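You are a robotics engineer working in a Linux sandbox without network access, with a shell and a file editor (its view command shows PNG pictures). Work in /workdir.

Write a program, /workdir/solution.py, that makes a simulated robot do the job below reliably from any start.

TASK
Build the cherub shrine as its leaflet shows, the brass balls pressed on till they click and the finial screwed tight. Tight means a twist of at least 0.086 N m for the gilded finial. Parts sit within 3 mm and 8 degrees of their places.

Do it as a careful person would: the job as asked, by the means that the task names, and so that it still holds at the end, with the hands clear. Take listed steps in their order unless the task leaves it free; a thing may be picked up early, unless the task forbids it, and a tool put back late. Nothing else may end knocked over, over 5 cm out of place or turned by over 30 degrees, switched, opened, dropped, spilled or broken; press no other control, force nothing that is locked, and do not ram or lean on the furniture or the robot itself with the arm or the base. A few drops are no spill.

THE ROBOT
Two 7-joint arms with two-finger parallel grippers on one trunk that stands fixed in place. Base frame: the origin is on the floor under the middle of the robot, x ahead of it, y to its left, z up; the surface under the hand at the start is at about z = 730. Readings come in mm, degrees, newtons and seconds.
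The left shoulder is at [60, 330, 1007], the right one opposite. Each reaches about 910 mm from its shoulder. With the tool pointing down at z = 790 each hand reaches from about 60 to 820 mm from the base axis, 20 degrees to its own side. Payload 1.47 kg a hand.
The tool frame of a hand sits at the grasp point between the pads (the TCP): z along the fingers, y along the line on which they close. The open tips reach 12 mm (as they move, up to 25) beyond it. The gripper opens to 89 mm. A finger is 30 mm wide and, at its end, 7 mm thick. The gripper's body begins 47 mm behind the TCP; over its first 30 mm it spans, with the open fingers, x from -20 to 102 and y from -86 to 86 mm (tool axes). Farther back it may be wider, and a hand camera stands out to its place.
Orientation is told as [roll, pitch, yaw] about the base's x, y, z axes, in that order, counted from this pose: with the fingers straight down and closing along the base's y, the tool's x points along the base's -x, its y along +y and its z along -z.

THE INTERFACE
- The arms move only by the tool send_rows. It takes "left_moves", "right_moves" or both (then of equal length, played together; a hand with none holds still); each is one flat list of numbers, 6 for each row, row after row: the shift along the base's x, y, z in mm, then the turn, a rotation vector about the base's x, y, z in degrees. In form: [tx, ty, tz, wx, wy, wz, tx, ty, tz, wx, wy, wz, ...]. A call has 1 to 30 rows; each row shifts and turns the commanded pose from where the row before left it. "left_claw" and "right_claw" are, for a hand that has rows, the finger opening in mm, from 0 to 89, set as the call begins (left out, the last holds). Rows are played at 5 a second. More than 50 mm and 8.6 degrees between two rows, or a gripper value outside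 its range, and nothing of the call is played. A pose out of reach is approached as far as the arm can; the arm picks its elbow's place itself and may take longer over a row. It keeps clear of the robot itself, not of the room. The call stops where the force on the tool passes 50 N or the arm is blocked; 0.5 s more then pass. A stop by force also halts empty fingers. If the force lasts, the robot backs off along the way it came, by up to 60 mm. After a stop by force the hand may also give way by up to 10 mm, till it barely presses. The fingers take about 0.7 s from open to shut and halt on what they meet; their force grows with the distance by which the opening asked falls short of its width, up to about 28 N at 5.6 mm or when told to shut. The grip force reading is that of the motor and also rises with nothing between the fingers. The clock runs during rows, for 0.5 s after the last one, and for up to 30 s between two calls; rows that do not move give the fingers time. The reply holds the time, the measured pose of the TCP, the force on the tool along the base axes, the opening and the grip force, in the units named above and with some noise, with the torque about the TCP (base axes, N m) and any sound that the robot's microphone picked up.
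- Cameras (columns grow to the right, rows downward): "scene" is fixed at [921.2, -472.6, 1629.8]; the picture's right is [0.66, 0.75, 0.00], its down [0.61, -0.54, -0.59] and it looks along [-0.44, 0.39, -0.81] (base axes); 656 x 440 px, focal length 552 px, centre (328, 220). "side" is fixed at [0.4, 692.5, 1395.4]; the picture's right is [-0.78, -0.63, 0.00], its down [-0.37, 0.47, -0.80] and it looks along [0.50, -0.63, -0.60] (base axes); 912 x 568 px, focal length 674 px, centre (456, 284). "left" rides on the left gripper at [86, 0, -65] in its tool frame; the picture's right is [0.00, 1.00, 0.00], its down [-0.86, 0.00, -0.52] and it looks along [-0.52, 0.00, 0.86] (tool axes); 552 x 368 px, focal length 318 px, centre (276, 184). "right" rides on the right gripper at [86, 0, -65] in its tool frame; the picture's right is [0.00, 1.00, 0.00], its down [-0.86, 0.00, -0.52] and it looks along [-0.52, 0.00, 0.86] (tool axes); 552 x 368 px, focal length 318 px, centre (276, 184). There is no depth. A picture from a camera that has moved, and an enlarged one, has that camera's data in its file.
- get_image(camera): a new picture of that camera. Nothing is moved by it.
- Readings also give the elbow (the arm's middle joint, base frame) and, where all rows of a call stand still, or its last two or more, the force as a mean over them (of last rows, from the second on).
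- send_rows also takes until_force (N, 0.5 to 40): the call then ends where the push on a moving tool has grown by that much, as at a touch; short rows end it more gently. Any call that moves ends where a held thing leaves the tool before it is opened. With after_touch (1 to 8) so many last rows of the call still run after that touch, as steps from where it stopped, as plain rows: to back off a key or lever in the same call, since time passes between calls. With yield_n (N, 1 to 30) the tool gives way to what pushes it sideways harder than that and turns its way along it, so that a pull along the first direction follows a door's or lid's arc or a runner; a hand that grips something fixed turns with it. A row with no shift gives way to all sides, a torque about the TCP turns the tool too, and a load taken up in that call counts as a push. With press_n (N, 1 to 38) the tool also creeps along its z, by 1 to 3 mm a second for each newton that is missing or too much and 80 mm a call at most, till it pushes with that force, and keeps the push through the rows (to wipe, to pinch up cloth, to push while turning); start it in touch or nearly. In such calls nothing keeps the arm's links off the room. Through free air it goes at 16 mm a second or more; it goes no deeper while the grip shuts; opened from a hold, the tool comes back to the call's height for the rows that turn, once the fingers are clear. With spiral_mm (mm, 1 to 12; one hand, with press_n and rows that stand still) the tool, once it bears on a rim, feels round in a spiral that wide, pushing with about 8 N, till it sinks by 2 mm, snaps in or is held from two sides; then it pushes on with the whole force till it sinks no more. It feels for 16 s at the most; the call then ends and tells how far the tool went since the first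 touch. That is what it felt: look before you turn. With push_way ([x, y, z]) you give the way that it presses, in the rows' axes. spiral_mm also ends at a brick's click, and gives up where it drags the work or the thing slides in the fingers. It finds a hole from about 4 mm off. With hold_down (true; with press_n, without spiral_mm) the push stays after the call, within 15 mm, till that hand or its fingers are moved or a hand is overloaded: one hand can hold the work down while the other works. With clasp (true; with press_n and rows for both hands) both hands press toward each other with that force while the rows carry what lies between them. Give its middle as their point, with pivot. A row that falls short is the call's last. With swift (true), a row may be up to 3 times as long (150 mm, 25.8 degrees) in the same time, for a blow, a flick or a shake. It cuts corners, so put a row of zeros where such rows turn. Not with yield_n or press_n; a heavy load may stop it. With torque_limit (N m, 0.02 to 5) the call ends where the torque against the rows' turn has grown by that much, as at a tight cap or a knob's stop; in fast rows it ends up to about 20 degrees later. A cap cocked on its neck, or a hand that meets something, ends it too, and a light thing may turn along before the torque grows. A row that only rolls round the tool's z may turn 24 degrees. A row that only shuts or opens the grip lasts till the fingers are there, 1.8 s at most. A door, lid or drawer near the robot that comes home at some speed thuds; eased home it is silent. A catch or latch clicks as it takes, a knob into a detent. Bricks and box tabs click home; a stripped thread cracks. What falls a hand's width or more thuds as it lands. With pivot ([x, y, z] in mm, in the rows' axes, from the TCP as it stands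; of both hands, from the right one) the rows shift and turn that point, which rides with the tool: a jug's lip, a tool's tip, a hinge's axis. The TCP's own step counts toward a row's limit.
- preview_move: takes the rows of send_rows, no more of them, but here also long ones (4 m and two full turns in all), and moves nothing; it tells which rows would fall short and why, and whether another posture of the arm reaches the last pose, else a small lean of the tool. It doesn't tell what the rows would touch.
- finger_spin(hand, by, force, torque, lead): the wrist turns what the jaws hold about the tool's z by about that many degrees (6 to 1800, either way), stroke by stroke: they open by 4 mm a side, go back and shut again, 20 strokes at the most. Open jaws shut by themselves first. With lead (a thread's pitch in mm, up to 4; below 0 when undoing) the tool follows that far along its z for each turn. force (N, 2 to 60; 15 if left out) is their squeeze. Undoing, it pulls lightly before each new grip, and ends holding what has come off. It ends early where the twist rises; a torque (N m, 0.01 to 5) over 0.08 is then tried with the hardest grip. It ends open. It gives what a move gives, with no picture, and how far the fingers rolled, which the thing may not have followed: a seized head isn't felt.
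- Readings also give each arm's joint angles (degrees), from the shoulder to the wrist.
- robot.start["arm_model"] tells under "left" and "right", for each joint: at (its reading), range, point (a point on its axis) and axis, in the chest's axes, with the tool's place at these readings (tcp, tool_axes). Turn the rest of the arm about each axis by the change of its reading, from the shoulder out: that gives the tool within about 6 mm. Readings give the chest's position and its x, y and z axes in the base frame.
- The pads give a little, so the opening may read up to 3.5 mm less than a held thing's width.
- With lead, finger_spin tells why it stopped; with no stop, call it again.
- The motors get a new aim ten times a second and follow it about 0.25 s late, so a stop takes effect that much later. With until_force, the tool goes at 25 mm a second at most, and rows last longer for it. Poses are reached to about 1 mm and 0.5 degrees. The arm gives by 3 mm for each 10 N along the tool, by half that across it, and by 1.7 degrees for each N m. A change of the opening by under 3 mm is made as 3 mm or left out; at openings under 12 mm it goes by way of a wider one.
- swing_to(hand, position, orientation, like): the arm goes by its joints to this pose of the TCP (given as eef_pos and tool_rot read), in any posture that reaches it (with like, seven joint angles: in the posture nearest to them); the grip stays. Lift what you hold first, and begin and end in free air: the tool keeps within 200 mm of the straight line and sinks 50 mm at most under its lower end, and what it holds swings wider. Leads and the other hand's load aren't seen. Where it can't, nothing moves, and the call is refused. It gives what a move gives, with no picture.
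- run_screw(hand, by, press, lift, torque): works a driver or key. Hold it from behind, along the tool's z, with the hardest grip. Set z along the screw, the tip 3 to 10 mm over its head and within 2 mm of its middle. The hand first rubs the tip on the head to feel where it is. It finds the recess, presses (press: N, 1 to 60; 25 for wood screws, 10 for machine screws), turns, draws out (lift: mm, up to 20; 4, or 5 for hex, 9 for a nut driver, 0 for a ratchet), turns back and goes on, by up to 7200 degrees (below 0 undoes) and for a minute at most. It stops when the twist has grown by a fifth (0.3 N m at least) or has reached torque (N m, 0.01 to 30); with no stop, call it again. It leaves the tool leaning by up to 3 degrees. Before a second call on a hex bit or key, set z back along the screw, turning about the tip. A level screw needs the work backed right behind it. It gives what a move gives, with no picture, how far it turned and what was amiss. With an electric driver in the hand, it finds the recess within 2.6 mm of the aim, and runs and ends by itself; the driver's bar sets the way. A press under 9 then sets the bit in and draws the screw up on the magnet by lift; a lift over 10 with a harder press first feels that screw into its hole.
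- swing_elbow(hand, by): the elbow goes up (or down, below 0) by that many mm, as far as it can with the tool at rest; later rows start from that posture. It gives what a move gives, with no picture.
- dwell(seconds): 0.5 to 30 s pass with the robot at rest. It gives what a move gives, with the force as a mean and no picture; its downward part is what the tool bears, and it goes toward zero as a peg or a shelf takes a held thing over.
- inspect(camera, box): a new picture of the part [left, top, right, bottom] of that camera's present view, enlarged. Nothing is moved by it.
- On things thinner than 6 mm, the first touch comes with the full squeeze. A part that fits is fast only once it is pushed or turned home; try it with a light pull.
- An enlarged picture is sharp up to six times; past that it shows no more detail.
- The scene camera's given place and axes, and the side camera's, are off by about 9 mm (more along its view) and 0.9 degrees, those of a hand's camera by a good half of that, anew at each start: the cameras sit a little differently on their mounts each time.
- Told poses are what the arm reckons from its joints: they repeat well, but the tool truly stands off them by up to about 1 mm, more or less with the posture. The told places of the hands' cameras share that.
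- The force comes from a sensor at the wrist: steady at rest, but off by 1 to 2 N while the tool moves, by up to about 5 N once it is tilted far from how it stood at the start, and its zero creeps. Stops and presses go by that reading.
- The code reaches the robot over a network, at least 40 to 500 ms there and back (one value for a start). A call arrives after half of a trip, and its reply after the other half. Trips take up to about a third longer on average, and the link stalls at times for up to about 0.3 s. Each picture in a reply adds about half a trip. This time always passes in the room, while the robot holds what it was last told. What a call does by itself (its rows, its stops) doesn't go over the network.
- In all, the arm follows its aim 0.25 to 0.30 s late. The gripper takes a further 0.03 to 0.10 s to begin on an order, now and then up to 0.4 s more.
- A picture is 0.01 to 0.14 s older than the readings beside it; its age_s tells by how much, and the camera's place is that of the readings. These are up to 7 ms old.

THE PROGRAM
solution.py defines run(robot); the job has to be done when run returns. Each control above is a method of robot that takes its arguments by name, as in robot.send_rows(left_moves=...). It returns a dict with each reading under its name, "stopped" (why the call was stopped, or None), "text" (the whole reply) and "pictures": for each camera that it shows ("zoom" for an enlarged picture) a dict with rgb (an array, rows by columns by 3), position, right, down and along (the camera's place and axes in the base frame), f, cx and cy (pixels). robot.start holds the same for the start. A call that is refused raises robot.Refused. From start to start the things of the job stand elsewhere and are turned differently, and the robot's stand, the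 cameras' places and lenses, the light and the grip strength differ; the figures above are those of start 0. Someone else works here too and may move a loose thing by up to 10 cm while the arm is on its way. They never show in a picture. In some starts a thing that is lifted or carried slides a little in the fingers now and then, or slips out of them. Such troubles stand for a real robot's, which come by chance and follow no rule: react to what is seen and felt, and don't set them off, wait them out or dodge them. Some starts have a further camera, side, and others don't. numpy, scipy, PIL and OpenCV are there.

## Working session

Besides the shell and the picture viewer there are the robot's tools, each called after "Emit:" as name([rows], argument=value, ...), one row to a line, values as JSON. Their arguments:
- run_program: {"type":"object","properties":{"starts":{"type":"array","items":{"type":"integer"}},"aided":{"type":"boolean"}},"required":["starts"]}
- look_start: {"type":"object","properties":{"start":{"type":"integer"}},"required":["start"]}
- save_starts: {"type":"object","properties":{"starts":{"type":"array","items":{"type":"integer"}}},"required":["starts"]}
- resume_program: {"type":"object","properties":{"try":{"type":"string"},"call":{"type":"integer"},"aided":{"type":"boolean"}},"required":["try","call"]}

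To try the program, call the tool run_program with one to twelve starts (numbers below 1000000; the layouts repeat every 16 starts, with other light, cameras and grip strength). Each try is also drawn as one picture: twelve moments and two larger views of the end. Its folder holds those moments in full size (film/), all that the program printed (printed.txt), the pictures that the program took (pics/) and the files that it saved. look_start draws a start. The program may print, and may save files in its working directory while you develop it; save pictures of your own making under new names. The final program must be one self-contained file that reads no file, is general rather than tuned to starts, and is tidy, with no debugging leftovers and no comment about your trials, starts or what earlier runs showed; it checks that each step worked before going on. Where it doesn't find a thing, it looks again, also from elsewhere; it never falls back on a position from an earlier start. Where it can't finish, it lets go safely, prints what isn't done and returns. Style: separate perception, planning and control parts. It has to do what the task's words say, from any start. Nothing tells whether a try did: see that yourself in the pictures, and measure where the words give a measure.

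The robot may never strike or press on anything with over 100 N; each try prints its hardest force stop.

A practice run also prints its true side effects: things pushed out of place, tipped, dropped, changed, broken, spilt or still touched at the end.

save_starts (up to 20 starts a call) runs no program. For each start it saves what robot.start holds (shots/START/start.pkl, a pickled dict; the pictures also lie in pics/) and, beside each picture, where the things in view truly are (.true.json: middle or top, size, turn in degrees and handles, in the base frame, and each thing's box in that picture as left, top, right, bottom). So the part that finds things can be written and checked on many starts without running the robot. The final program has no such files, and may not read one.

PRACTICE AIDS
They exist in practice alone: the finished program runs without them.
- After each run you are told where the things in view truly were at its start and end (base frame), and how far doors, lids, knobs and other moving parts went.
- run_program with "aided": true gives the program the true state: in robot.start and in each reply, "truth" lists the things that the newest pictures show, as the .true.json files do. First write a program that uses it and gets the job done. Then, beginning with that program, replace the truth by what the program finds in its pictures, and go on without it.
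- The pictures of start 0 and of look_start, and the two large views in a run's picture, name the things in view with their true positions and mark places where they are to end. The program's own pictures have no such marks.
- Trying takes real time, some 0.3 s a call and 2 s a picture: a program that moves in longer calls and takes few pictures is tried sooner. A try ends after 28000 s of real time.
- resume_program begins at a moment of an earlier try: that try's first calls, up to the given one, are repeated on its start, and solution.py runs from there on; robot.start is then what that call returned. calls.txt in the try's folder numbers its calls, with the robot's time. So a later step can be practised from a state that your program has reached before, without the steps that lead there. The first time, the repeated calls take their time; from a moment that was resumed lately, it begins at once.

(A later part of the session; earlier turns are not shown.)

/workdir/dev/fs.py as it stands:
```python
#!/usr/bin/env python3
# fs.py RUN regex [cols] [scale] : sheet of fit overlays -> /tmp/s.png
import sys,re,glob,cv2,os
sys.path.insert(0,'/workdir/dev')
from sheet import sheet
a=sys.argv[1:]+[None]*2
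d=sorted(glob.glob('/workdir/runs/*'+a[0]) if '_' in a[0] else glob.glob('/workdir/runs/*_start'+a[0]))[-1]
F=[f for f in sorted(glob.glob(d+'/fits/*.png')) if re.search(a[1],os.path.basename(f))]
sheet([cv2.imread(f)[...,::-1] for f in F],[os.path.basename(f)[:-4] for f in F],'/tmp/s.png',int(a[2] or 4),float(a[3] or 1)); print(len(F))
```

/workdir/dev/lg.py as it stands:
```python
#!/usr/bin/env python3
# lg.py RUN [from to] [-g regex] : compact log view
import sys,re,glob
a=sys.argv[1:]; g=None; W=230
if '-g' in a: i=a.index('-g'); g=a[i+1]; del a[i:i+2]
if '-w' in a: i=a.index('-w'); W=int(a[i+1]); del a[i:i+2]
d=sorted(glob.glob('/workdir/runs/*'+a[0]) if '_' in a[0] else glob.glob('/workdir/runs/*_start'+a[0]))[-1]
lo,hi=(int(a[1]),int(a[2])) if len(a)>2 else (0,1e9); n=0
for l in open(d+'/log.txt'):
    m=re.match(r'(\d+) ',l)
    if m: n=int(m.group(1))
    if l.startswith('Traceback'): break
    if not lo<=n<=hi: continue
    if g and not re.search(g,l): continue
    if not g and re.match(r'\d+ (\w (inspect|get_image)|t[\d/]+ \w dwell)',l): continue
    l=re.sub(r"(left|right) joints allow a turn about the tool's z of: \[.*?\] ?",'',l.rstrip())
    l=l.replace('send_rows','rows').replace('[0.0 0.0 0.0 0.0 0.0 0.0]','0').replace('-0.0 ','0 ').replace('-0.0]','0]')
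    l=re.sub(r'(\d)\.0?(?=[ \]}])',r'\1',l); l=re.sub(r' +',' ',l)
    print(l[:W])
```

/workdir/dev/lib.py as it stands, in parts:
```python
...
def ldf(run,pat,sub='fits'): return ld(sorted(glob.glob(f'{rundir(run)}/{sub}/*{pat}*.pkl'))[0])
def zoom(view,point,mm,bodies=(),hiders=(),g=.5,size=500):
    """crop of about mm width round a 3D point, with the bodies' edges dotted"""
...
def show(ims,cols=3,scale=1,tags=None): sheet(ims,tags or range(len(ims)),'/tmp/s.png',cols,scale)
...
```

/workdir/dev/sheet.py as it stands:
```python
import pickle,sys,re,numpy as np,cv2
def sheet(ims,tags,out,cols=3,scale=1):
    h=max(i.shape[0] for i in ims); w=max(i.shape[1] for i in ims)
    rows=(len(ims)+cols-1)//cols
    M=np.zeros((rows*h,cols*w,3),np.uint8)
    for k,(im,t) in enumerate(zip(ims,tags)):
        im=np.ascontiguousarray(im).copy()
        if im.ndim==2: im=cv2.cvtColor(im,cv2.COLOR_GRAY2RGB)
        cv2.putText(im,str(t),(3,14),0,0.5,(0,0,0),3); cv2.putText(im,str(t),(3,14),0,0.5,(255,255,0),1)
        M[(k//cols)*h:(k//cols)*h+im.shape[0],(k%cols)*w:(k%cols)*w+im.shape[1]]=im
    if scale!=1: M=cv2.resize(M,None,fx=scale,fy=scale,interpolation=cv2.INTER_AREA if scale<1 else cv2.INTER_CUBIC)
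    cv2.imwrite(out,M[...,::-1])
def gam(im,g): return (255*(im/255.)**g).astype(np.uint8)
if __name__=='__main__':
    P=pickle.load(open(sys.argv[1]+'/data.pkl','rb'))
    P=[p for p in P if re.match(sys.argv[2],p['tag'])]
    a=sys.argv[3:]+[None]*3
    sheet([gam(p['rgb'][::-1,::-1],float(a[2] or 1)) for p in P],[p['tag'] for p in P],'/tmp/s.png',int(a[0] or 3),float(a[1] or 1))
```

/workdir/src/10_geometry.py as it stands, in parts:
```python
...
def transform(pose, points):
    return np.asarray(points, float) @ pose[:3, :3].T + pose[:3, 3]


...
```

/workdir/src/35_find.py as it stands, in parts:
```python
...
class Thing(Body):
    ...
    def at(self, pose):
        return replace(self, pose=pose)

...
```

Emit:
run_program(starts=[48,50,51,53,55,57,58,59,61,63])

```text
start 48: the program ran to its end; ended at 1109 s after 674 calls; force stops 0; side effects: none; picture: runs/037_start48/film.png
truly, at the start (base frame, mm): black plinth middle [530.0, -47.0, 777.0], turned -27.0 degrees; turned leg middle [350.0, -2.0, 757.0], turned -106.0 degrees; turned leg middle [401.0, 126.0, 757.0], turned 95.0 degrees; turned leg middle [485.0, 315.0, 757.0], turned 76.0 degrees; turned leg middle [287.0, 326.0, 740.0], turned 85.0 degrees; black deck middle [458.0, 214.0, 757.0], turned 164.0 degrees; gilded timer case middle [636.0, 278.0, 816.0], turned -100.0 degrees; cherub panel middle [608.0, -349.0, 807.0], turned -91.0 degrees; resin wing middle [603.0, -221.0, 775.0], turned -91.0 degrees; candle cup middle [565.0, -245.0, 753.0], turned 52.0 degrees; little candle middle [345.0, -230.0, 766.0], turned 93.0 degrees; resin wing middle [533.0, -220.0, 775.0], turned -91.0 degrees; candle cup middle [378.0, -85.0, 753.0], turned -155.0 degrees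; little candle middle [519.0, -403.0, 766.0], turned 27.0 degrees; halo cog middle [618.0, 161.0, 748.0], turned 108.0 degrees; oval medallion middle [531.0, -338.0, 764.0], turned -91.0 degrees
truly, at the end (base frame, mm): black plinth middle [531.0, -49.0, 777.0], turned -27.0 degrees; turned leg middle [616.0, -36.0, 777.0], turned 104.0 degrees; turned leg middle [492.0, 28.0, 777.0], turned 79.0 degrees; turned leg middle [465.0, -26.0, 777.0], turned 46.0 degrees; turned leg middle [589.0, -89.0, 777.0], turned 94.0 degrees; black deck middle [541.0, -31.0, 807.0], turned -27.0 degrees; gilded timer case middle [545.0, -24.0, 870.0], turned -26.0 degrees; cherub panel middle [528.0, -57.0, 861.0], turned -26.0 degrees; resin wing middle [468.0, 16.0, 913.0], turned 154.0 degrees; candle cup middle [450.0, -61.0, 773.0], turned -98.0 degrees; little candle middle [450.0, -62.0, 797.0], turned 3.0 degrees; resin wing middle [624.0, -58.0, 913.0], turned -26.0 degrees; candle cup middle [568.0, -122.0, 773.0], turned 160.0 degrees; little candle middle [568.0, -122.0, 797.0], turned -93.0 degrees; halo cog middle [545.0, -25.0, 927.0], turned -25.0 degrees; oval medallion middle [508.0, -95.0, 775.0], turned -27.0 degrees
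202 Step 6: the fingers missed the ball.
292 Step 9: the ball lies the other way round.
674 The shrine is built.
calls 674 robot s 1108.8 real 1510 cpu 83

start 50: the program ran to its end; ended at 682 s after 411 calls; force stops 1, the hardest at 70 N; side effects: none; picture: runs/037_start50/film.png
truly, at the start (base frame, mm): black plinth middle [475.0, -100.0, 777.0], turned -90.0 degrees; turned leg middle [342.0, -36.0, 757.0], turned -154.0 degrees; turned leg middle [429.0, 247.0, 757.0], turned -162.0 degrees; turned leg middle [289.0, -44.0, 757.0], turned 175.0 degrees; turned leg middle [309.0, 305.0, 740.0], turned -7.0 degrees; black deck middle [324.0, 97.0, 757.0], turned 175.0 degrees; gilded timer case middle [599.0, 206.0, 816.0], turned 100.0 degrees; cherub panel middle [567.0, -400.0, 807.0], turned -90.0 degrees; resin wing middle [560.0, -272.0, 775.0], turned -90.0 degrees; candle cup middle [448.0, -504.0, 742.0], turned 99.0 degrees; little candle middle [333.0, -378.0, 766.0], turned -18.0 degrees; resin wing middle [490.0, -272.0, 775.0], turned -90.0 degrees; candle cup middle [629.0, -446.0, 742.0], turned 32.0 degrees; little candle middle [341.0, -101.0, 766.0], turned 8.0 degrees; halo cog middle [354.0, 244.0, 748.0], turned 175.0 degrees; oval medallion middle [490.0, -390.0, 764.0], turned -90.0 degrees
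truly, at the end (base frame, mm): black plinth middle [468.0, -107.0, 777.0], turned -92.0 degrees; turned leg middle [521.0, -39.0, 777.0], turned 113.0 degrees; turned leg middle [515.0, -179.0, 777.0], turned 179.0 degrees; turned leg middle [460.0, -36.0, 777.0], turned 22.0 degrees; turned leg middle [454.0, -176.0, 777.0], turned 84.0 degrees; black deck middle [488.0, -108.0, 807.0], turned -92.0 degrees; gilded timer case middle [599.0, 206.0, 816.0], turned 100.0 degrees; cherub panel middle [567.0, -400.0, 807.0], turned -90.0 degrees; resin wing middle [560.0, -272.0, 775.0], turned -90.0 degrees; candle cup middle [448.0, -504.0, 742.0], turned 99.0 degrees; little candle middle [333.0, -378.0, 766.0], turned -18.0 degrees; resin wing middle [490.0, -272.0, 775.0], turned -90.0 degrees; candle cup middle [629.0, -446.0, 742.0], turned 32.0 degrees; little candle middle [341.0, -101.0, 766.0], turned 8.0 degrees; halo cog middle [354.0, 244.0, 748.0], turned 175.0 degrees; oval medallion middle [490.0, -390.0, 764.0], turned -90.0 degrees
277 Step 9: the ball isn't where it was.
325 Step 9: the ball isn't in its seat.
334 Step 9: there is no way to bring the ball to its seat.
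343 Step 9: there is no way to bring the ball to its seat.
352 Step 9: there is no way to bring the ball to its seat.
361 Step 9: there is no way to bring the ball to its seat.
374 Step 9: the ball isn't where it was.
383 Step 9: there is no way to bring the ball to its seat.
392 Step 9: there is no way to bring the ball to its seat.
401 Step 9: there is no way to bring the ball to its seat.
410 Step 9: there is no way to bring the ball to its seat.
411 Not done: seating the ball, seating the timer case, seating the cherub panel, seating the wing, seating the wing, seating the cog, seating the finial, seating the cup, seating the cup, seating the candle, seating the candle, seating the medallion.
calls 411 robot s 681.8 real 925 cpu 121

start 51: the program ran to its end; ended at 1247 s after 714 calls; force stops 0; side effects: none; picture: runs/037_start51/film.png
truly, at the start (base frame, mm): black plinth middle [575.0, 50.0, 777.0], turned -90.0 degrees; turned leg middle [400.0, 467.0, 740.0], turned 177.0 degrees; turned leg middle [404.0, 361.0, 757.0], turned -43.0 degrees; turned leg middle [346.0, 110.0, 740.0], turned 89.0 degrees; turned leg middle [376.0, 201.0, 757.0], turned 137.0 degrees; black deck middle [495.0, 417.0, 757.0], turned -88.0 degrees; gilded timer case middle [815.0, 352.0, 755.0], turned 79.0 degrees; cherub panel middle [667.0, -250.0, 807.0], turned -90.0 degrees; resin wing middle [660.0, -122.0, 775.0], turned -90.0 degrees; candle cup middle [481.0, -220.0, 753.0], turned -33.0 degrees; little candle middle [416.0, -200.0, 766.0], turned 165.0 degrees; resin wing middle [590.0, -122.0, 775.0], turned -90.0 degrees; candle cup middle [466.0, -349.0, 742.0], turned 28.0 degrees; little candle middle [647.0, -354.0, 737.0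], turned -180.0 degrees; halo cog middle [376.0, 281.0, 748.0], turned -108.0 degrees; oval medallion middle [590.0, -240.0, 764.0], turned -90.0 degrees
truly, at the end (base frame, mm): black plinth middle [575.0, 50.0, 777.0], turned -90.0 degrees; turned leg middle [566.0, 120.0, 777.0], turned -94.0 degrees; turned leg middle [625.0, 120.0, 777.0], turned -102.0 degrees; turned leg middle [566.0, -20.0, 777.0], turned 66.0 degrees; turned leg middle [626.0, -19.0, 777.0], turned 121.0 degrees; black deck middle [595.0, 50.0, 807.0], turned -89.0 degrees; gilded timer case middle [603.0, 50.0, 870.0], turned -89.0 degrees; cherub panel middle [566.0, 50.0, 861.0], turned -89.0 degrees; resin wing middle [610.0, -36.0, 913.0], turned -89.0 degrees; candle cup middle [527.0, 116.0, 773.0], turned -33.0 degrees; little candle middle [527.0, 116.0, 797.0], turned -29.0 degrees; resin wing middle [605.0, 136.0, 913.0], turned 91.0 degrees; candle cup middle [528.0, -15.0, 773.0], turned -76.0 degrees; little candle middle [528.0, -16.0, 797.0], turned 105.0 degrees; halo cog middle [603.0, 49.0, 927.0], turned 120.0 degrees; oval medallion middle [523.0, 50.0, 775.0], turned -90.0 degrees
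714 The shrine is built.
calls 714 robot s 1246.5 real 1578 cpu 79

start 53: the program ran to its end; ended at 1197 s after 685 calls; force stops 0; side effects: none; picture: runs/037_start53/film.png
truly, at the start (base frame, mm): black plinth middle [606.0, 28.0, 777.0], turned -10.0 degrees; turned leg middle [703.0, 243.0, 757.0], turned -168.0 degrees; turned leg middle [696.0, 197.0, 757.0], turned -44.0 degrees; turned leg middle [450.0, 99.0, 757.0], turned 73.0 degrees; turned leg middle [397.0, 408.0, 757.0], turned 30.0 degrees; black deck middle [513.0, 308.0, 757.0], turned -15.0 degrees; gilded timer case middle [591.0, 540.0, 755.0], turned -174.0 degrees; cherub panel middle [667.0, -250.0, 807.0], turned -90.0 degrees; resin wing middle [660.0, -122.0, 775.0], turned -90.0 degrees; candle cup middle [418.0, -37.0, 753.0], turned 135.0 degrees; little candle middle [558.0, -82.0, 766.0], turned 56.0 degrees; resin wing middle [590.0, -122.0, 775.0], turned -90.0 degrees; candle cup middle [426.0, 35.0, 753.0], turned -63.0 degrees; little candle middle [602.0, -293.0, 766.0], turned 7.0 degrees; halo cog middle [377.0, 177.0, 748.0], turned 85.0 degrees; oval medallion middle [590.0, -240.0, 764.0], turned -90.0 degrees
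truly, at the end (base frame, mm): black plinth middle [606.0, 28.0, 777.0], turned -10.0 degrees; turned leg middle [546.0, 89.0, 777.0], turned -168.0 degrees; turned leg middle [684.0, 64.0, 777.0], turned -179.0 degrees; turned leg middle [535.0, 30.0, 777.0], turned 42.0 degrees; turned leg middle [673.0, 5.0, 777.0], turned -47.0 degrees; black deck middle [610.0, 47.0, 807.0], turned -10.0 degrees; gilded timer case middle [612.0, 55.0, 870.0], turned -9.0 degrees; cherub panel middle [605.0, 18.0, 861.0], turned -10.0 degrees; resin wing middle [527.0, 72.0, 913.0], turned 171.0 degrees; candle cup middle [662.0, -32.0, 773.0], turned 137.0 degrees; little candle middle [662.0, -32.0, 797.0], turned 27.0 degrees; resin wing middle [698.0, 47.0, 913.0], turned -9.0 degrees; candle cup middle [533.0, -8.0, 773.0], turned -32.0 degrees; little candle middle [533.0, -8.0, 797.0], turned -23.0 degrees; halo cog middle [611.0, 55.0, 927.0], turned 162.0 degrees; oval medallion middle [597.0, -24.0, 775.0], turned -10.0 degrees
555 Step 16: the fingers missed the cup.
685 The shrine is built.
calls 685 robot s 1197.3 real 1612 cpu 75

start 55: the program ran to its end; ended at 1272 s after 938 calls; force stops 1, the hardest at 50 N; side effects: none; picture: runs/037_start55/film.png
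truly, at the start (base frame, mm): black plinth middle [475.0, -50.0, 777.0], turned -90.0 degrees; turned leg middle [330.0, 239.0, 757.0], turned 88.0 degrees; turned leg middle [564.0, 105.0, 757.0], turned 173.0 degrees; turned leg middle [496.0, 349.0, 740.0], turned -6.0 degrees; turned leg middle [297.0, 96.0, 757.0], turned 22.0 degrees; black deck middle [430.0, 175.0, 757.0], turned -90.0 degrees; gilded timer case middle [573.0, 281.0, 816.0], turned -73.0 degrees; cherub panel middle [567.0, -350.0, 807.0], turned -90.0 degrees; resin wing middle [560.0, -222.0, 775.0], turned -90.0 degrees; candle cup middle [541.0, -451.0, 742.0], turned -177.0 degrees; little candle middle [345.0, -238.0, 766.0], turned 34.0 degrees; resin wing middle [490.0, -222.0, 775.0], turned -90.0 degrees; candle cup middle [368.0, -434.0, 742.0], turned -140.0 degrees; little candle middle [438.0, -453.0, 737.0], turned 0.0 degrees; halo cog middle [590.0, -22.0, 748.0], turned -173.0 degrees; oval medallion middle [490.0, -340.0, 764.0], turned -90.0 degrees
truly, at the end (base frame, mm): black plinth middle [475.0, -50.0, 777.0], turned -90.0 degrees; turned leg middle [526.0, -120.0, 777.0], turned -47.0 degrees; turned leg middle [465.0, 20.0, 777.0], turned -52.0 degrees; turned leg middle [466.0, -120.0, 777.0], turned -154.0 degrees; turned leg middle [526.0, 20.0, 777.0], turned -7.0 degrees; black deck middle [496.0, -50.0, 807.0], turned -90.0 degrees; gilded timer case middle [504.0, -50.0, 870.0], turned -89.0 degrees; cherub panel middle [419.0, 190.0, 807.0], turned 2.0 degrees; resin wing middle [560.0, -222.0, 775.0], turned -90.0 degrees; candle cup middle [541.0, -451.0, 742.0], turned -177.0 degrees; little candle middle [345.0, -238.0, 766.0], turned 34.0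 degrees; resin wing middle [490.0, -222.0, 775.0], turned -90.0 degrees; candle cup middle [368.0, -434.0, 742.0], turned -140.0 degrees; little candle middle [438.0, -453.0, 737.0], turned 0.0 degrees; halo cog middle [590.0, -22.0, 748.0], turned -173.0 degrees; oval medallion middle [490.0, -340.0, 764.0], turned -90.0 degrees
426 Step 11: the cherub panel doesn't go into its seat.
465 Step 11: the cherub panel doesn't go into its seat.
498 Step 11: the cherub panel doesn't go into its seat.
559 Step 11: the cherub panel doesn't go into its seat.
621 Step 11: the cherub panel doesn't go into its seat.
672 Step 11: the cherub panel doesn't go into its seat.
716 Step 11: the cherub panel doesn't go into its seat.
760 Step 11: the cherub panel doesn't go into its seat.
812 Step 11: the cherub panel doesn't go into its seat.
867 Step 11: the cherub panel doesn't go into its seat.
920 Step 11: the cherub panel doesn't go into its seat.
938 Not done: seating the cherub panel, seating the wing, seating the wing, seating the cog, seating the finial, seating the cup, seating the cup, seating the candle, seating the candle, seating the medallion.
calls 938 robot s 1272.0 real 1509 cpu 64

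start 57: the program ran to its end; ended at 664 s after 456 calls; force stops 0; side effects: none; picture: runs/037_start57/film.png
truly, at the start (base frame, mm): black plinth middle [475.0, 100.0, 777.0], turned -90.0 degrees; turned leg middle [287.0, 330.0, 757.0], turned 112.0 degrees; turned leg middle [588.0, 251.0, 757.0], turned 100.0 degrees; turned leg middle [374.0, 138.0, 757.0], turned 167.0 degrees; turned leg middle [303.0, 282.0, 757.0], turned -13.0 degrees; black deck middle [430.0, 325.0, 757.0], turned -90.0 degrees; gilded timer case middle [592.0, 445.0, 816.0], turned 135.0 degrees; cherub panel middle [567.0, -200.0, 807.0], turned -90.0 degrees; resin wing middle [560.0, -72.0, 775.0], turned -90.0 degrees; candle cup middle [302.0, -75.0, 753.0], turned -76.0 degrees; little candle middle [586.0, -27.0, 766.0], turned -40.0 degrees; resin wing middle [490.0, -72.0, 775.0], turned -90.0 degrees; candle cup middle [331.0, -208.0, 753.0], turned -112.0 degrees; little candle middle [540.0, -291.0, 754.0], turned 121.0 degrees; halo cog middle [532.0, 322.0, 748.0], turned 119.0 degrees; oval medallion middle [490.0, -190.0, 764.0], turned -90.0 degrees
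truly, at the end (base frame, mm): black plinth middle [475.0, 100.0, 777.0], turned -90.0 degrees; turned leg middle [465.0, 30.0, 777.0], turned -53.0 degrees; turned leg middle [525.0, 170.0, 777.0], turned 25.0 degrees; turned leg middle [464.0, 170.0, 777.0], turned 76.0 degrees; turned leg middle [524.0, 30.0, 777.0], turned -104.0 degrees; black deck middle [495.0, 100.0, 807.0], turned -90.0 degrees; gilded timer case middle [502.0, 99.0, 870.0], turned -90.0 degrees; cherub panel middle [465.0, 100.0, 861.0], turned -90.0 degrees; resin wing middle [560.0, -72.0, 775.0], turned -90.0 degrees; candle cup middle [302.0, -75.0, 753.0], turned -76.0 degrees; little candle middle [586.0, -27.0, 766.0], turned -40.0 degrees; resin wing middle [490.0, -72.0, 775.0], turned -90.0 degrees; candle cup middle [331.0, -208.0, 753.0], turned -112.0 degrees; little candle middle [540.0, -291.0, 754.0], turned 121.0 degrees; halo cog middle [532.0, 322.0, 748.0], turned 119.0 degrees; oval medallion middle [490.0, -190.0, 764.0], turned -90.0 degrees
356 Step 11: the cherub panel hasn't gone home.
356 Step 11: there is no way to bring the cherub panel to its seat.
365 Step 11: there is no way to bring the cherub panel to its seat.
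374 Step 11: there is no way to bring the cherub panel to its seat.
383 Step 11: there is no way to bring the cherub panel to its seat.
392 Step 11: there is no way to bring the cherub panel to its seat.
401 Step 11: there is no way to bring the cherub panel to its seat.
410 Step 11: there is no way to bring the cherub panel to its seat.
419 Step 11: there is no way to bring the cherub panel to its seat.
428 Step 11: there is no way to bring the cherub panel to its seat.
455 Step 11: there is no way to bring the cherub panel to its seat.
456 Not done: seating the cherub panel, seating the wing, seating the wing, seating the cog, seating the finial, seating the cup, seating the cup, seating the candle, seating the candle, seating the medallion.
calls 456 robot s 664.2 real 831 cpu 81

start 58: the program ran to its end; ended at 1222 s after 734 calls; force stops 0; side effects: none; picture: runs/037_start58/film.png
truly, at the start (base frame, mm): black plinth middle [478.0, 3.0, 777.0], turned -89.0 degrees; turned leg middle [358.0, 223.0, 757.0], turned -79.0 degrees; turned leg middle [355.0, 51.0, 757.0], turned -64.0 degrees; turned leg middle [636.0, 138.0, 757.0], turned -80.0 degrees; turned leg middle [440.0, 342.0, 757.0], turned 12.0 degrees; black deck middle [480.0, 225.0, 757.0], turned -90.0 degrees; gilded timer case middle [579.0, 489.0, 755.0], turned 179.0 degrees; cherub panel middle [617.0, -300.0, 807.0], turned -90.0 degrees; resin wing middle [610.0, -172.0, 775.0], turned -90.0 degrees; candle cup middle [502.0, -172.0, 753.0], turned -95.0 degrees; little candle middle [378.0, -97.0, 766.0], turned -50.0 degrees; resin wing middle [540.0, -172.0, 775.0], turned -90.0 degrees; candle cup middle [644.0, -211.0, 753.0], turned 81.0 degrees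; little candle middle [570.0, -290.0, 766.0], turned -105.0 degrees; halo cog middle [590.0, 160.0, 748.0], turned -90.0 degrees; oval medallion middle [540.0, -290.0, 764.0], turned -90.0 degrees
truly, at the end (base frame, mm): black plinth middle [477.0, 2.0, 777.0], turned -89.0 degrees; turned leg middle [529.0, -66.0, 777.0], turned -154.0 degrees; turned leg middle [469.0, -68.0, 777.0], turned 176.0 degrees; turned leg middle [526.0, 73.0, 777.0], turned -96.0 degrees; turned leg middle [465.0, 72.0, 777.0], turned -33.0 degrees; black deck middle [497.0, 2.0, 807.0], turned -88.0 degrees; gilded timer case middle [505.0, 2.0, 870.0], turned -88.0 degrees; cherub panel middle [467.0, 2.0, 861.0], turned -88.0 degrees; resin wing middle [505.0, 89.0, 913.0], turned 92.0 degrees; candle cup middle [431.0, -65.0, 773.0], turned -95.0 degrees; little candle middle [427.0, 67.0, 797.0], turned -156.0 degrees; resin wing middle [513.0, -84.0, 913.0], turned -88.0 degrees; candle cup middle [427.0, 67.0, 773.0], turned 125.0 degrees; little candle middle [431.0, -65.0, 797.0], turned 75.0 degrees; halo cog middle [505.0, 2.0, 927.0], turned 122.0 degrees; oval medallion middle [425.0, 1.0, 775.0], turned -89.0 degrees
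280 Step 9: the ball slipped out of the fingers.
304 Step 9: the right hand was held up.
309 Step 9: the right hand was held up.
362 Step 10: the timer case slipped out of the fingers.
734 The shrine is built.
calls 734 robot s 1221.5 real 1621 cpu 96

start 59: the program ran to its end; ended at 1321 s after 688 calls; force stops 0; side effects: none; picture: runs/037_start59/film.png
truly, at the start (base frame, mm): black plinth middle [475.0, 100.0, 777.0], turned -90.0 degrees; turned leg middle [385.0, 435.0, 757.0], turned -176.0 degrees; turned leg middle [237.0, 340.0, 740.0], turned -90.0 degrees; turned leg middle [243.0, 248.0, 740.0], turned 88.0 degrees; turned leg middle [239.0, 389.0, 740.0], turned 91.0 degrees; black deck middle [430.0, 325.0, 757.0], turned -90.0 degrees; gilded timer case middle [598.0, 467.0, 816.0], turned 172.0 degrees; cherub panel middle [567.0, -200.0, 807.0], turned -90.0 degrees; resin wing middle [560.0, -72.0, 775.0], turned -90.0 degrees; candle cup middle [301.0, -103.0, 753.0], turned -32.0 degrees; little candle middle [582.0, 41.0, 766.0], turned -28.0 degrees; resin wing middle [490.0, -72.0, 775.0], turned -90.0 degrees; candle cup middle [307.0, -234.0, 753.0], turned -174.0 degrees; little candle middle [452.0, -293.0, 754.0], turned -83.0 degrees; halo cog middle [562.0, 260.0, 748.0], turned -94.0 degrees; oval medallion middle [490.0, -190.0, 764.0], turned -90.0 degrees
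truly, at the end (base frame, mm): black plinth middle [475.0, 100.0, 777.0], turned -90.0 degrees; turned leg middle [525.0, 170.0, 777.0], turned -71.0 degrees; turned leg middle [465.0, 30.0, 777.0], turned 86.0 degrees; turned leg middle [525.0, 30.0, 777.0], turned -108.0 degrees; turned leg middle [465.0, 170.0, 777.0], turned 134.0 degrees; black deck middle [495.0, 100.0, 807.0], turned -89.0 degrees; gilded timer case middle [503.0, 101.0, 870.0], turned -89.0 degrees; cherub panel middle [466.0, 100.0, 861.0], turned -89.0 degrees; resin wing middle [505.0, 187.0, 913.0], turned 91.0 degrees; candle cup middle [427.0, 166.0, 773.0], turned 103.0 degrees; little candle middle [426.0, 34.0, 797.0], turned -164.0 degrees; resin wing middle [508.0, 15.0, 913.0], turned -89.0 degrees; candle cup middle [427.0, 34.0, 773.0], turned 169.0 degrees; little candle middle [426.0, 166.0, 797.0], turned 167.0 degrees; halo cog middle [503.0, 100.0, 927.0], turned 87.0 degrees; oval medallion middle [423.0, 99.0, 775.0], turned -90.0 degrees
204 Step 5: the fingers missed the deck.
688 The shrine is built.
calls 688 robot s 1321.3 real 1709 cpu 93

start 61: the program ran to its end; ended at 1354 s after 738 calls; force stops 0; side effects: none; picture: runs/037_start61/film.png
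truly, at the start (base frame, mm): black plinth middle [537.0, 29.0, 777.0], turned 2.0 degrees; turned leg middle [578.0, 132.0, 757.0], turned -45.0 degrees; turned leg middle [393.0, 157.0, 757.0], turned -33.0 degrees; turned leg middle [501.0, 404.0, 757.0], turned 73.0 degrees; turned leg middle [299.0, 237.0, 741.0], turned -85.0 degrees; black deck middle [480.0, 275.0, 757.0], turned -90.0 degrees; gilded timer case middle [615.0, 384.0, 816.0], turned 11.0 degrees; cherub panel middle [617.0, -250.0, 807.0], turned -90.0 degrees; resin wing middle [610.0, -122.0, 775.0], turned -90.0 degrees; candle cup middle [350.0, -353.0, 742.0], turned 1.0 degrees; little candle middle [369.0, 23.0, 766.0], turned -167.0 degrees; resin wing middle [540.0, -122.0, 775.0], turned -90.0 degrees; candle cup middle [628.0, -348.0, 741.0], turned 0.0 degrees; little candle middle [506.0, -312.0, 766.0], turned 64.0 degrees; halo cog middle [634.0, 167.0, 748.0], turned 44.0 degrees; oval medallion middle [540.0, -240.0, 764.0], turned -90.0 degrees
truly, at the end (base frame, mm): black plinth middle [537.0, 28.0, 777.0], turned 2.0 degrees; turned leg middle [466.0, 75.0, 777.0], turned -165.0 degrees; turned leg middle [606.0, 80.0, 777.0], turned -93.0 degrees; turned leg middle [468.0, 15.0, 777.0], turned 87.0 degrees; turned leg middle [608.0, 20.0, 777.0], turned 77.0 degrees; black deck middle [537.0, 48.0, 807.0], turned 3.0 degrees; gilded timer case middle [536.0, 56.0, 870.0], turned 3.0 degrees; cherub panel middle [539.0, 18.0, 861.0], turned 3.0 degrees; resin wing middle [450.0, 54.0, 913.0], turned -177.0 degrees; candle cup middle [473.0, -23.0, 773.0], turned -73.0 degrees; little candle middle [605.0, -19.0, 797.0], turned -77.0 degrees; resin wing middle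 [622.0, 65.0, 913.0], turned 3.0 degrees; candle cup middle [605.0, -18.0, 773.0], turned 69.0 degrees; little candle middle [474.0, -23.0, 797.0], turned 19.0 degrees; halo cog middle [537.0, 55.0, 927.0], turned -29.0 degrees; oval medallion middle [540.0, -24.0, 775.0], turned 2.0 degrees
363 Step 10: the timer case doesn't go into its seat.
738 The shrine is built.
calls 738 robot s 1354.1 real 1773 cpu 84

start 63: the program ran to its end; ended at 456 s after 322 calls; force stops 0; side effects: shrine finial on the floor; shrine ball2 is still touched; picture: runs/037_start63/film.png
truly, at the start (base frame, mm): black plinth middle [487.0, -61.0, 777.0], turned 180.0 degrees; turned leg middle [334.0, 126.0, 740.0], turned 90.0 degrees; turned leg middle [344.0, 76.0, 740.0], turned 88.0 degrees; turned leg middle [435.0, 236.0, 757.0], turned 141.0 degrees; turned leg middle [551.0, 363.0, 740.0], turned -2.0 degrees; black deck middle [530.0, 175.0, 757.0], turned -90.0 degrees; gilded timer case middle [684.0, 276.0, 816.0], turned -22.0 degrees; cherub panel middle [667.0, -350.0, 807.0], turned -90.0 degrees; resin wing middle [660.0, -222.0, 775.0], turned -90.0 degrees; candle cup middle [652.0, -435.0, 742.0], turned -84.0 degrees; little candle middle [507.0, -449.0, 737.0], turned 0.0 degrees; resin wing middle [590.0, -222.0, 775.0], turned -90.0 degrees; candle cup middle [405.0, -262.0, 753.0], turned 88.0 degrees; little candle middle [463.0, -380.0, 766.0], turned -149.0 degrees; halo cog middle [640.0, 110.0, 748.0], turned -90.0 degrees; oval medallion middle [590.0, -340.0, 764.0], turned -90.0 degrees
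truly, at the end (base frame, mm): black plinth middle [487.0, -60.0, 777.0], turned -180.0 degrees; turned leg middle [557.0, -50.0, 777.0], turned 109.0 degrees; turned leg middle [417.0, -51.0, 777.0], turned 139.0 degrees; turned leg middle [557.0, -110.0, 777.0], turned 143.0 degrees; turned leg middle [417.0, -111.0, 777.0], turned -56.0 degrees; black deck middle [487.0, -81.0, 807.0], turned -180.0 degrees; gilded timer case middle [684.0, 276.0, 816.0], turned -22.0 degrees; cherub panel middle [667.0, -350.0, 807.0], turned -90.0 degrees; resin wing middle [660.0, -222.0, 775.0], turned -90.0 degrees; candle cup middle [652.0, -435.0, 742.0], turned -84.0 degrees; little candle middle [507.0, -449.0, 737.0], turned 0.0 degrees; resin wing middle [590.0, -222.0, 775.0], turned -90.0 degrees; candle cup middle [405.0, -262.0, 753.0], turned 88.0 degrees; little candle middle [463.0, -380.0, 766.0], turned -149.0 degrees; halo cog middle [640.0, 110.0, 748.0], turned -90.0 degrees; oval medallion middle [590.0, -340.0, 764.0], turned -90.0 degrees
71 Step 1: the leg isn't where it was.
305 Step 9: the ball lies the other way round.
308 Step 9: the ball lies the other way round.
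320 Step 9: the right hand was held up.
321 Step 9: the right arm has no clear way.
322 Step 9: the right arm has no clear way.
322 Step 9: the right arm has no clear way.
322 Step 9: the right arm has no clear way.
322 Step 9: the right arm has no clear way.
322 Step 9: the right arm has no clear way.
322 Step 9: the right arm has no clear way.
322 Step 9: the right arm has no clear way.
322 While finishing: the right arm has no clear way.
322 While finishing: the right arm has no clear way.
322 While finishing: the right arm has no clear way.
322 While finishing: the right arm has no clear way.
322 Not done: seating the ball, seating the timer case, seating the cherub panel, seating the wing, seating the wing, seating the cog, seating the finial, seating the cup, seating the cup, seating the candle, seating the candle, seating the medallion.
calls 322 robot s 456.2 real 681 cpu 108
```

```bash
cd /workdir
python3 dev/lg.py 037_start55 385 470 -w 170 | grep -E ">>|FIT|MOVE" | cut -c1-150
```

```text
>> peck cherub panel rim [ 0.31 0.27 -6.53 -0.09 0.34 0.18]
>> peck cherub panel rim [-0.59 0.07 -6.53 -0.09 0.24 -0.22]
>> peck cherub panel rim [ 0.01 -0.43 -6.43 0.01 0.25 0.18]
>> peck cherub panel rim [-0.99 0.77 -6.73 0.02 0.05 0.18]
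>> peck cherub panel rim [-0.29 -0.53 -6.43 0.12 0.05 0.18]
>> Step 11: the cherub panel doesn't go into its seat.
 FIT 0433_126_fit_face_panel sup 0.72 ext 516 moved [-0.13 0 -0.06 -0 -0.1 -0 ]
 FIT 0433_127_fit_face_panel sup 0.72 ext 516 moved [-0.13 0 -0.06 -0 -0.09 -0 ]
 FIT 0433_128_fit_face_panel sup 0.72 ext 516 moved [-0.13 0 -0.06 -0 -0.09 -0 ]
 FIT 0433_129_fit_face_panel sup 0.72 ext 516 moved [-0.13 0 -8.05 -0 -0.09 -0 ]
 FIT 0433_130_fit_face_panel sup 0.72 ext 516 moved [ -0.13 0 -16.04 -0 -0.09 -0 ]
 FIT 0437_131_follow_host_plinth sup 0.61 ext 1183 moved [-0.06 0.01 -0 -0 -0 -0.01]
 FIT 0437_132_follow_host_plinth sup 0.61 ext 1183 moved [-0.09 0.02 -0 -0 -0 0.02]
 FIT 0438_133_fit_held_panel sup 0.59 ext 210 moved [ 0 0.09 0 -0.03 -0 0.03]
 FIT 0438_134_fit_held_panel sup 0.59 ext 212 moved [ 0 0.11 0 -0.03 -0 0.01]
 FIT 0438_135_fit_held_panel sup 0.59 ext 212 moved [ 0 0.11 0 -0.03 -0 0.01]
 FIT 0438_136_fit_held_panel sup 0.59 ext 211 moved [ 0 -0 -0 0 -0 0.01]
 FIT 0439_137_follow_host_deck sup 0.64 ext 1543 moved [ 0.14 0.15 0 -0 0 -0.02]
 FIT 0439_138_follow_host_deck sup 0.64 ext 1546 moved [ 0.15 0.16 0 -0 0 -0.02]
 FIT 0443_139_fit_held_panel sup 0.42 ext 204 moved [ 0.06 -0.44 0 -0.04 0 0.57]
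 FIT 0443_140_follow_host_deck sup 0.62 ext 1774 moved [-0.15 0.11 0 -0 0 -0.01]
>> peck cherub panel rim [-0.86 0.17 -6.68 -0.09 -0.09 -0.03]
>> peck cherub panel rim [ 0.34 -0.23 -6.38 0.1 0.31 -0.02]
>> peck cherub panel rim [ 0.24 -0.33 -6.38 0.01 -0.09 -0.03]
>> peck cherub panel rim [-1.26 0.47 -6.58 -0.09 -0.09 -0.03]
>> peck cherub panel rim [ 0.44 -0.73 -6.58 0.2 0.31 0.07]
>> Step 11: the cherub panel doesn't go into its seat.
```

```bash
cd /workdir; python3 dev/lg.py 037_start55 350 400 -w 190 | grep -E "FIT|MOVE|until|swing" | cut -c1-190; cat dev/pk.py; python3 dev/fs.py 037_start55 '04(33_126|37_131|38_133|39_137|43_139|43_140)' 3
```

```text
351 t525/718 l rows {until_force: 3 moves: 13x[0 0 -13 0 0 0]} -> [504.1 -50.7 921.4] [0.1 0 -88.8] F[1 0.3 -0.4] g49.9 T[-0.07 0.12 0] stops so far: 1, the hardest at 50 N stopped in row 7 
355 t531/725 l rows {until_force: 3 moves: 13x[0 0 -12.6 0 0 0]} -> [503.8 -50.7 912.6] [-0.1 0.2 -89.3] F[0.6 -0.1 1.1] g49.5 stops so far: 1, the hardest at 50 N
 FIT 0358_108_glance_at_case sup 0.65 ext 625 moved [ 0.23 0.11 -0 -0 0 0.14]
MOVE right cherub panel [568, -349, 808] up1 s0.71 -> [467 -51 865] cost 0 w 3 lean 0 0.0
359 t538/731 l swing_to -> [284.4 425 1130.2] [-0.1 0.2 179.9] F[0.9 0.2 -0.5] g61.2 stops so far: 1, the hardest at 50 N
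360 t541/732 r swing_to -> [572.3 -348.7 959.6] [-0.2 0.1 -89.8] F[0.3 -0.2 0.4] g0 stops so far: 1, the hardest at 50 N
 FIT 0363_109_pick_panel sup 0.68 ext 300 moved [ 0.4 -0.3 0.02 0 -0 0.08]
 FIT 0363_110_pick_panel sup 0.23 ext 246 moved [-0.21 0.02 -0.03 -0 0 -2.98]
365 t548/736 r rows {until_force: 6 moves: 15x[-0.3 -0.5 -50.2 0.1 0.2 0]} -> [573.3 -349.3 888.7] [-0.2 0.1 -89.9] F[-0.1 -0.2 0.3] g14.1 stops so far: 1, the hardest at 50 N
368 t553/741 r swing_to -> [451.1 -244.8 1037.9] [-0.3 -0.4 -44.9] F[0.5 0 0] g2.4 stops so far: 1, the hardest at 50 N
369 t555/742 r swing_to -> [420 -149.9 1130.5] [-0.2 0.1 0.2] F[-0.2 -0.1 -0.1] g2.4 stops so far: 1, the hardest at 50 N
372 t561/746 l swing_to -> [419.9 9.4 1213.7] [-0.1 -23.9 -89.9] F[0.4 0.5 -0.6] g70 stops so far: 1, the hardest at 50 N
 FIT 0374_111_fit_face_panel sup 0.67 ext 512 moved [-0.83 -0 -0.34 0 -0.12 -0 ]
 FIT 0374_112_fit_face_panel sup 0.67 ext 512 moved [-0.83 -0 -0.34 0 -0.12 -0 ]
 FIT 0374_113_fit_face_panel sup 0.67 ext 512 moved [-0.83 -0 -0.34 0 -0.12 -0 ]
 FIT 0374_114_fit_face_panel sup 0.67 ext 512 moved [-0.83 -0 -8.34 0 -0.12 -0 ]
 FIT 0374_115_fit_face_panel sup 0.67 ext 512 moved [ -0.83 -0 -16.34 0 -0.12 -0 ]
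375 t566/751 l swing_to -> [284.8 425 1130.5] [0.1 0.2 -180] F[0.7 -0.1 -0.6] g70 stops so far: 1, the hardest at 50 N
376 t569/753 r swing_to -> [381.6 -51.4 984.3] [0.3 0.2 -89.5] F[0.3 -0.1 -0.1] g2.4 stops so far: 1, the hardest at 50 N
 FIT 0378_116_follow_host_plinth sup 0.58 ext 1171 moved [-0.78 0.06 -0 0 -0 0.03]
 FIT 0378_117_follow_host_plinth sup 0.60 ext 1171 moved [-0.95 0.05 -0 0 -0 0.17]
 FIT 0379_118_fit_held_panel sup 0.64 ext 248 moved [ 0.03 -0.44 -0.04 0.46 -0 0.32]
 FIT 0379_119_fit_held_panel sup 0.64 ext 248 moved [ 0.03 -0.44 -0.04 0.46 -0 0.32]
 FIT 0379_120_fit_held_panel sup 0.64 ext 248 moved [ 0.03 -0.44 -0.04 0.46 -0 0.32]
 FIT 0379_121_fit_held_panel sup 0.64 ext 248 moved [ 0 0 -0 0.01 -0 0.01]
 FIT 0380_122_follow_host_deck sup 0.67 ext 1352 moved [ 1.31 0.2 0 -0 0 -0.17]
 FIT 0380_123_follow_host_deck sup 0.67 ext 1352 moved [ 1.37 0.21 0 -0 0 -0.17]
381 t573/757 r swing_to -> [471.6 -50.4 983.5] [0.3 0.1 -89.4] F[0.3 -0.2 -0.3] g2.4 stops so far: 1, the hardest at 50 N
 FIT 0384_124_fit_held_panel sup 0.44 ext 238 moved [ 0.05 -0.49 -0.01 0.09 -0 0.54]
 FIT 0384_125_follow_host_deck sup 0.62 ext 1781 moved [-0.02 -0.16 0 -0 0 0.01]
388 t581/763 r rows {until_force: 3 moves: 13x[0 0 -12.3 0 0 0]} -> [471.6 -50.3 951.8] [0.9 0.2 -88.9] F[0.5 -0.2 0.7] g2.4 T[0.04 0.01 0.01] stops so far: 1, the hardest at 50 N stopped in
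395 t589/771 r rows {until_force: 3 moves: 13x[0 0 -12.1 0 0 0]} -> [472.5 -50.1 951.8] [0.8 0.2 -88.5] F[0.4 0.1 0.6] g2.4 T[0.01 0 0] stops so far: 1, the hardest at 50 N stopped in row 8 
# pk.py RUN kindregex : pecks' foot places (seat frame of the last round), tool poses from the log
from lib import *
import re
def pecks(run,pat):
    out=[];tool=None;ck=None
    for l in open(rundir(run)+'/log.txt'):
        m=re.search(r'-> \[(.*?)\] \[(.*?)\] F\[(.*?)\]',l)
        if m:
            p,r,F=[np.array(x.split(),float) for x in m.groups()]; tool=shift(*p)@turn(z=r[2])@turn(y=r[1])@turn(x=r[0])@DOWN
            t=re.search(r'T\[(.*?)\]',l); T=np.array(t.group(1).split(),float) if t else None; n=l.split()[0]
        m=re.match(r'CK (\d+) insert',l)
        if m: ck=int(m.group(1))
        if l.startswith('>> peck') and re.search(pat,l): out.append((ck,n,tool,F,T,' IN ' in l))
    return out
if __name__=='__main__':
  for run in sys.argv[2:]:
    P=pecks(run,sys.argv[1]); print(run)
    for i,(ck,n,tool,F,T,ok) in enumerate(P):
        last=next((q[0] for q in P[i:] if q[5]),ck)
        b,h,st,near=ldf(run,'%04d_insert'%last,'ck')
        M=inverse(b.scene.seat(st).pose)@tool@h.held.pose
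        R=b.scene.seat(st).pose[:3,:3]
        print(ck,n,'IN ' if ok else 'rim',vec(M)[:3],vec(M)[3:] if not st.kind.round else '','F',F@R,'T',T@R if T is not None else '')
6
```

View /tmp/s.png

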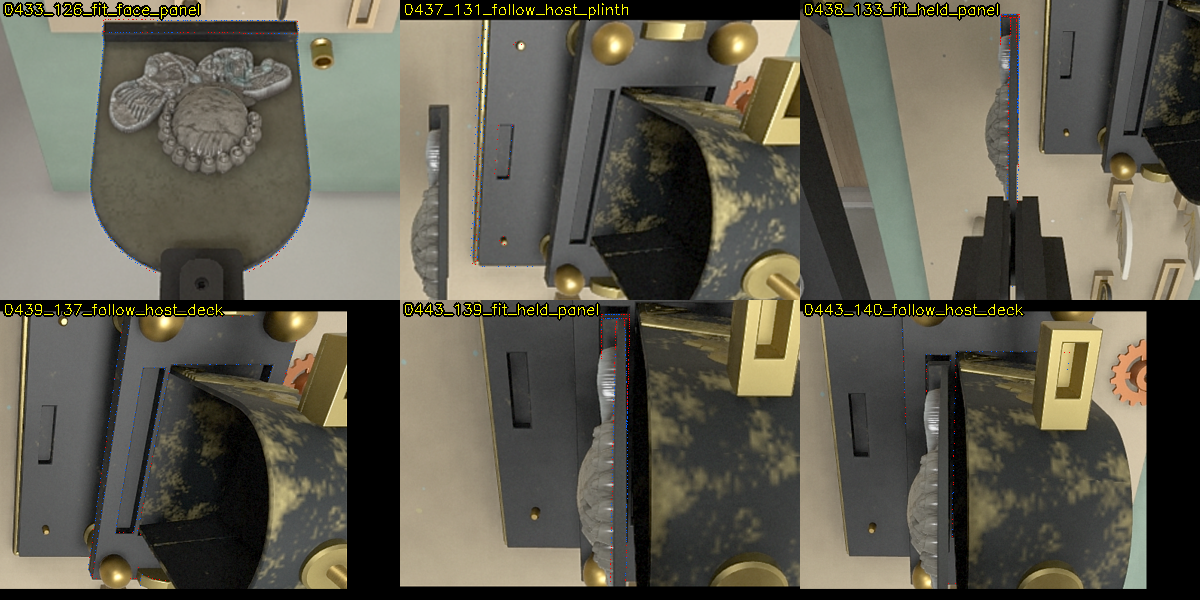

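```bash
cd /workdir/dev; python3 pk.py panel 037_start55 | awk 'NR%2==1' | cut -c1-130; python3 pk.py panel 037_start{48,51,53,57,58,59,61} 032_start43 | cut -c1-130; cat > /tmp/x.py <<'P'
from lib import *
ims=[]
for pat in ('0439_137','0443_140'):
    body,views,slack,reach,hiders,k,r=ldf('037_start55',pat)
    b=body.at(r.pose)
    for x in (-45,45):
        ims.append(zoom(views[-1],transform(r.pose,(x,-26,12)),45,[b]+views[-1].hiders[2:],hiders,size=400))
show(ims,4)
P
python3 - < /tmp/x.py
```

```text
037_start55
384 395 rim [-0.14  1.22  9.52] [0.24 0.09 0.22] F [-0.1  0.4  0.6] T [0.   0.01 0.  ]
384 415 rim [0.81 1.1  9.72] [ 0.05 -0.02 -0.18] F [-0.1  0.2  0.5] T [-0.01  0.04  0.01]
443 445 rim [-0.05  0.62  9.68] [-0.09  0.09  0.03] F [ 0.2 -0.   0.9] T [ 0.04 -0.01  0.01]
443 456 rim [-0.3  -0.47  9.38] [-0.09 -0.01  0.03] F [0.  0.1 1.2] T [ 0.02 -0.06  0.01]
443 464 rim [-0.22  0.37  9.57] [ 0.31 -0.2  -0.07] F [0.5 0.3 0.9] T [0.01 0.09 0.01]
482 488 rim [-0.44  0.13 10.1 ] [-0.29  0.15 -0.18] F [0.1 0.1 1.1] T [0.03 0.03 0.02]
482 494 rim [-0.4   1.07  9.89] [ 0.12 -0.14 -0.18] F [0.5 0.1 0.9] T [0.02 0.1  0.01]
515 524 rim [0.03 0.54 9.73] [0.34 0.01 0.12] F [0.1 0.1 0.6] T [-0.01 -0.02  0.01]
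515 542 rim [ 1.82  0.99 10.04] [ 0.05 -0.3   0.03] F [0.1 0.2 1. ] T [0.01 0.02 0.01]
515 558 rim [ 1.23 -1.54  9.65] [-0.35 -0.11  0.13] F [0.  0.2 1. ] T [-0.   -0.03  0.01]
576 595 rim [ 1.05  1.02 10.04] [ 0.1  -0.27  0.22] F [-0.1  0.3  0.9] T [ 0.02 -0.03  0.01]
576 615 rim [-0.81 -0.36  9.64] [ 0.1  -0.37  0.22] F [0.2 0.4 0.4] T [-0.02  0.    0.02]
638 642 rim [0.03 0.13 9.84] [ 0.17  0.02 -0.08] F [0.21 0.8  0.6 ] T [-0.06  0.03  0.01]
638 655 rim [-1.36  1.54  9.84] [ 0.17  0.02 -0.08] F [0.3 0.6 0.8] T [-0.03  0.05  0.01]
638 671 rim [1.34 1.72 9.74] [ 0.17  0.02 -0.18] F [0.  0.3 1. ] T [-0.01  0.02  0.01]
689 694 rim [-0.4   0.32  9.91] [-0.07 -0.02  0.15] F [0.  0.6 0.6] T [-0.01 -0.02  0.02]
689 708 rim [ 1.46 -0.89  9.9 ] [ 0.13 -0.01 -0.15] F [0.  0.5 0.7] T [-0.02 -0.05  0.01]
733 736 rim [-1.07  1.56  9.86] [ 0.25  0.14 -0.11] F [0.2 0.6 0.8] T [-0.04 -0.04  0.01]
733 747 rim [0.17 0.05 9.67] [-0.14 -0.07  0.1 ] F [0.4 0.6 0.9] T [-0.06  0.04  0.01]
733 759 rim [-0.91  0.83 10.07] [ 0.16 -0.16 -0.3 ] F [0.1 0.6 1. ] T [-0.02  0.03  0.  ]
777 796 rim [-0.58  0.33 10.06] [-0.08  0.17 -0.01] F [0.41 0.8  0.8 ] T [-0.06 -0.01  0.01]
777 806 rim [ 0.72  1.26 10.15] [ 0.13 -0.22 -0.01] F [0.3 0.5 0.8] T [-0.03  0.04  0.  ]
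829 838 rim [ 0.17  0.71 10.09] [ 0.   -0.24 -0.12] F [0.21 0.7  0.8 ] T [-0.06  0.04  0.  ]
829 846 rim [ 0.67 -0.06  9.97] [ 0.29  0.07 -0.13] F [0.4 0.5 1.1] T [-0.02  0.03  0.01]
829 866 rim [-1.26 -1.39  9.49] [-0.11  0.36 -0.12] F [0.61 0.9  0.8 ] T [-0.05  0.08 -0.01]
884 894 rim [-0.14  0.19 10.05] [ 0.23 -0.25 -0.13] F [0.41 0.7  0.5 ] T [-0.03  0.07  0.  ]
884 914 rim [-1.22  2.34  9.84] [ 0.52  0.06 -0.03] F [0.3 0.3 0.6] T [ 0.   -0.    0.01]
037_start48
400 409 rim [-0.22  0.18  8.29] [0.02 0.04 0.21] F [-0.4  -0.32 -0.5 ] T [-0.01 -0.05 -0.01]
400 419 IN  [-0.36 -0.46  0.99] [ 0.02  0.04 -0.29] F [-0.09  0.18 -0.1 ] T 
037_start51
431 434 IN  [-0.46 -0.05  0.92] [-0.02  0.28  0.05] F [-0.6  0.8  0.1] T 
037_start53
400 410 IN  [0.68 0.13 1.21] [-0.15 -0.18  0.1 ] F [0.34 0.37 0.4 ] T [-0.03  0.04  0.  ]
037_start57
342 344 IN  [0.45 0.1  0.98] [-0.    0.01 -0.19] F [ 0.   0.2 -0.8] T 
037_start58
451 456 IN  [-0.09 -0.4   3.14] [-0.05 -0.03  0.03] F [-0.02 -1.1   1.1 ] T [0.19 0.03 0.  ]
037_start59
407 409 IN  [0.6  0.44 1.42] [ 0.23  0.02 -0.06] F [ 0.6 -0.1 -0.4] T 
037_start61
422 424 IN  [ 0.16 -0.08  3.71] [-0.07  0.08  0.28] F [-0.41 -0.39  1.1 ] T [ 0.06 -0.03  0.01]
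032_start43
16 25 rim [-0.19  0.9   8.77] [ 0.38  0.31 -0.1 ] F [ 0.2  0.1 -0.2] T [0.01 0.   0.01]
16 35 rim [0.38 0.89 8.67] [ 0.19  0.01 -0.1 ] F [ 0.7 -0.3 -0.1] T [0.06 0.03 0.01]
16 41 IN  [-0.58 -0.21  1.47] [ 0.18  0.11 -0.1 ] F [ 0.1  0.1 -0.9] T 
```

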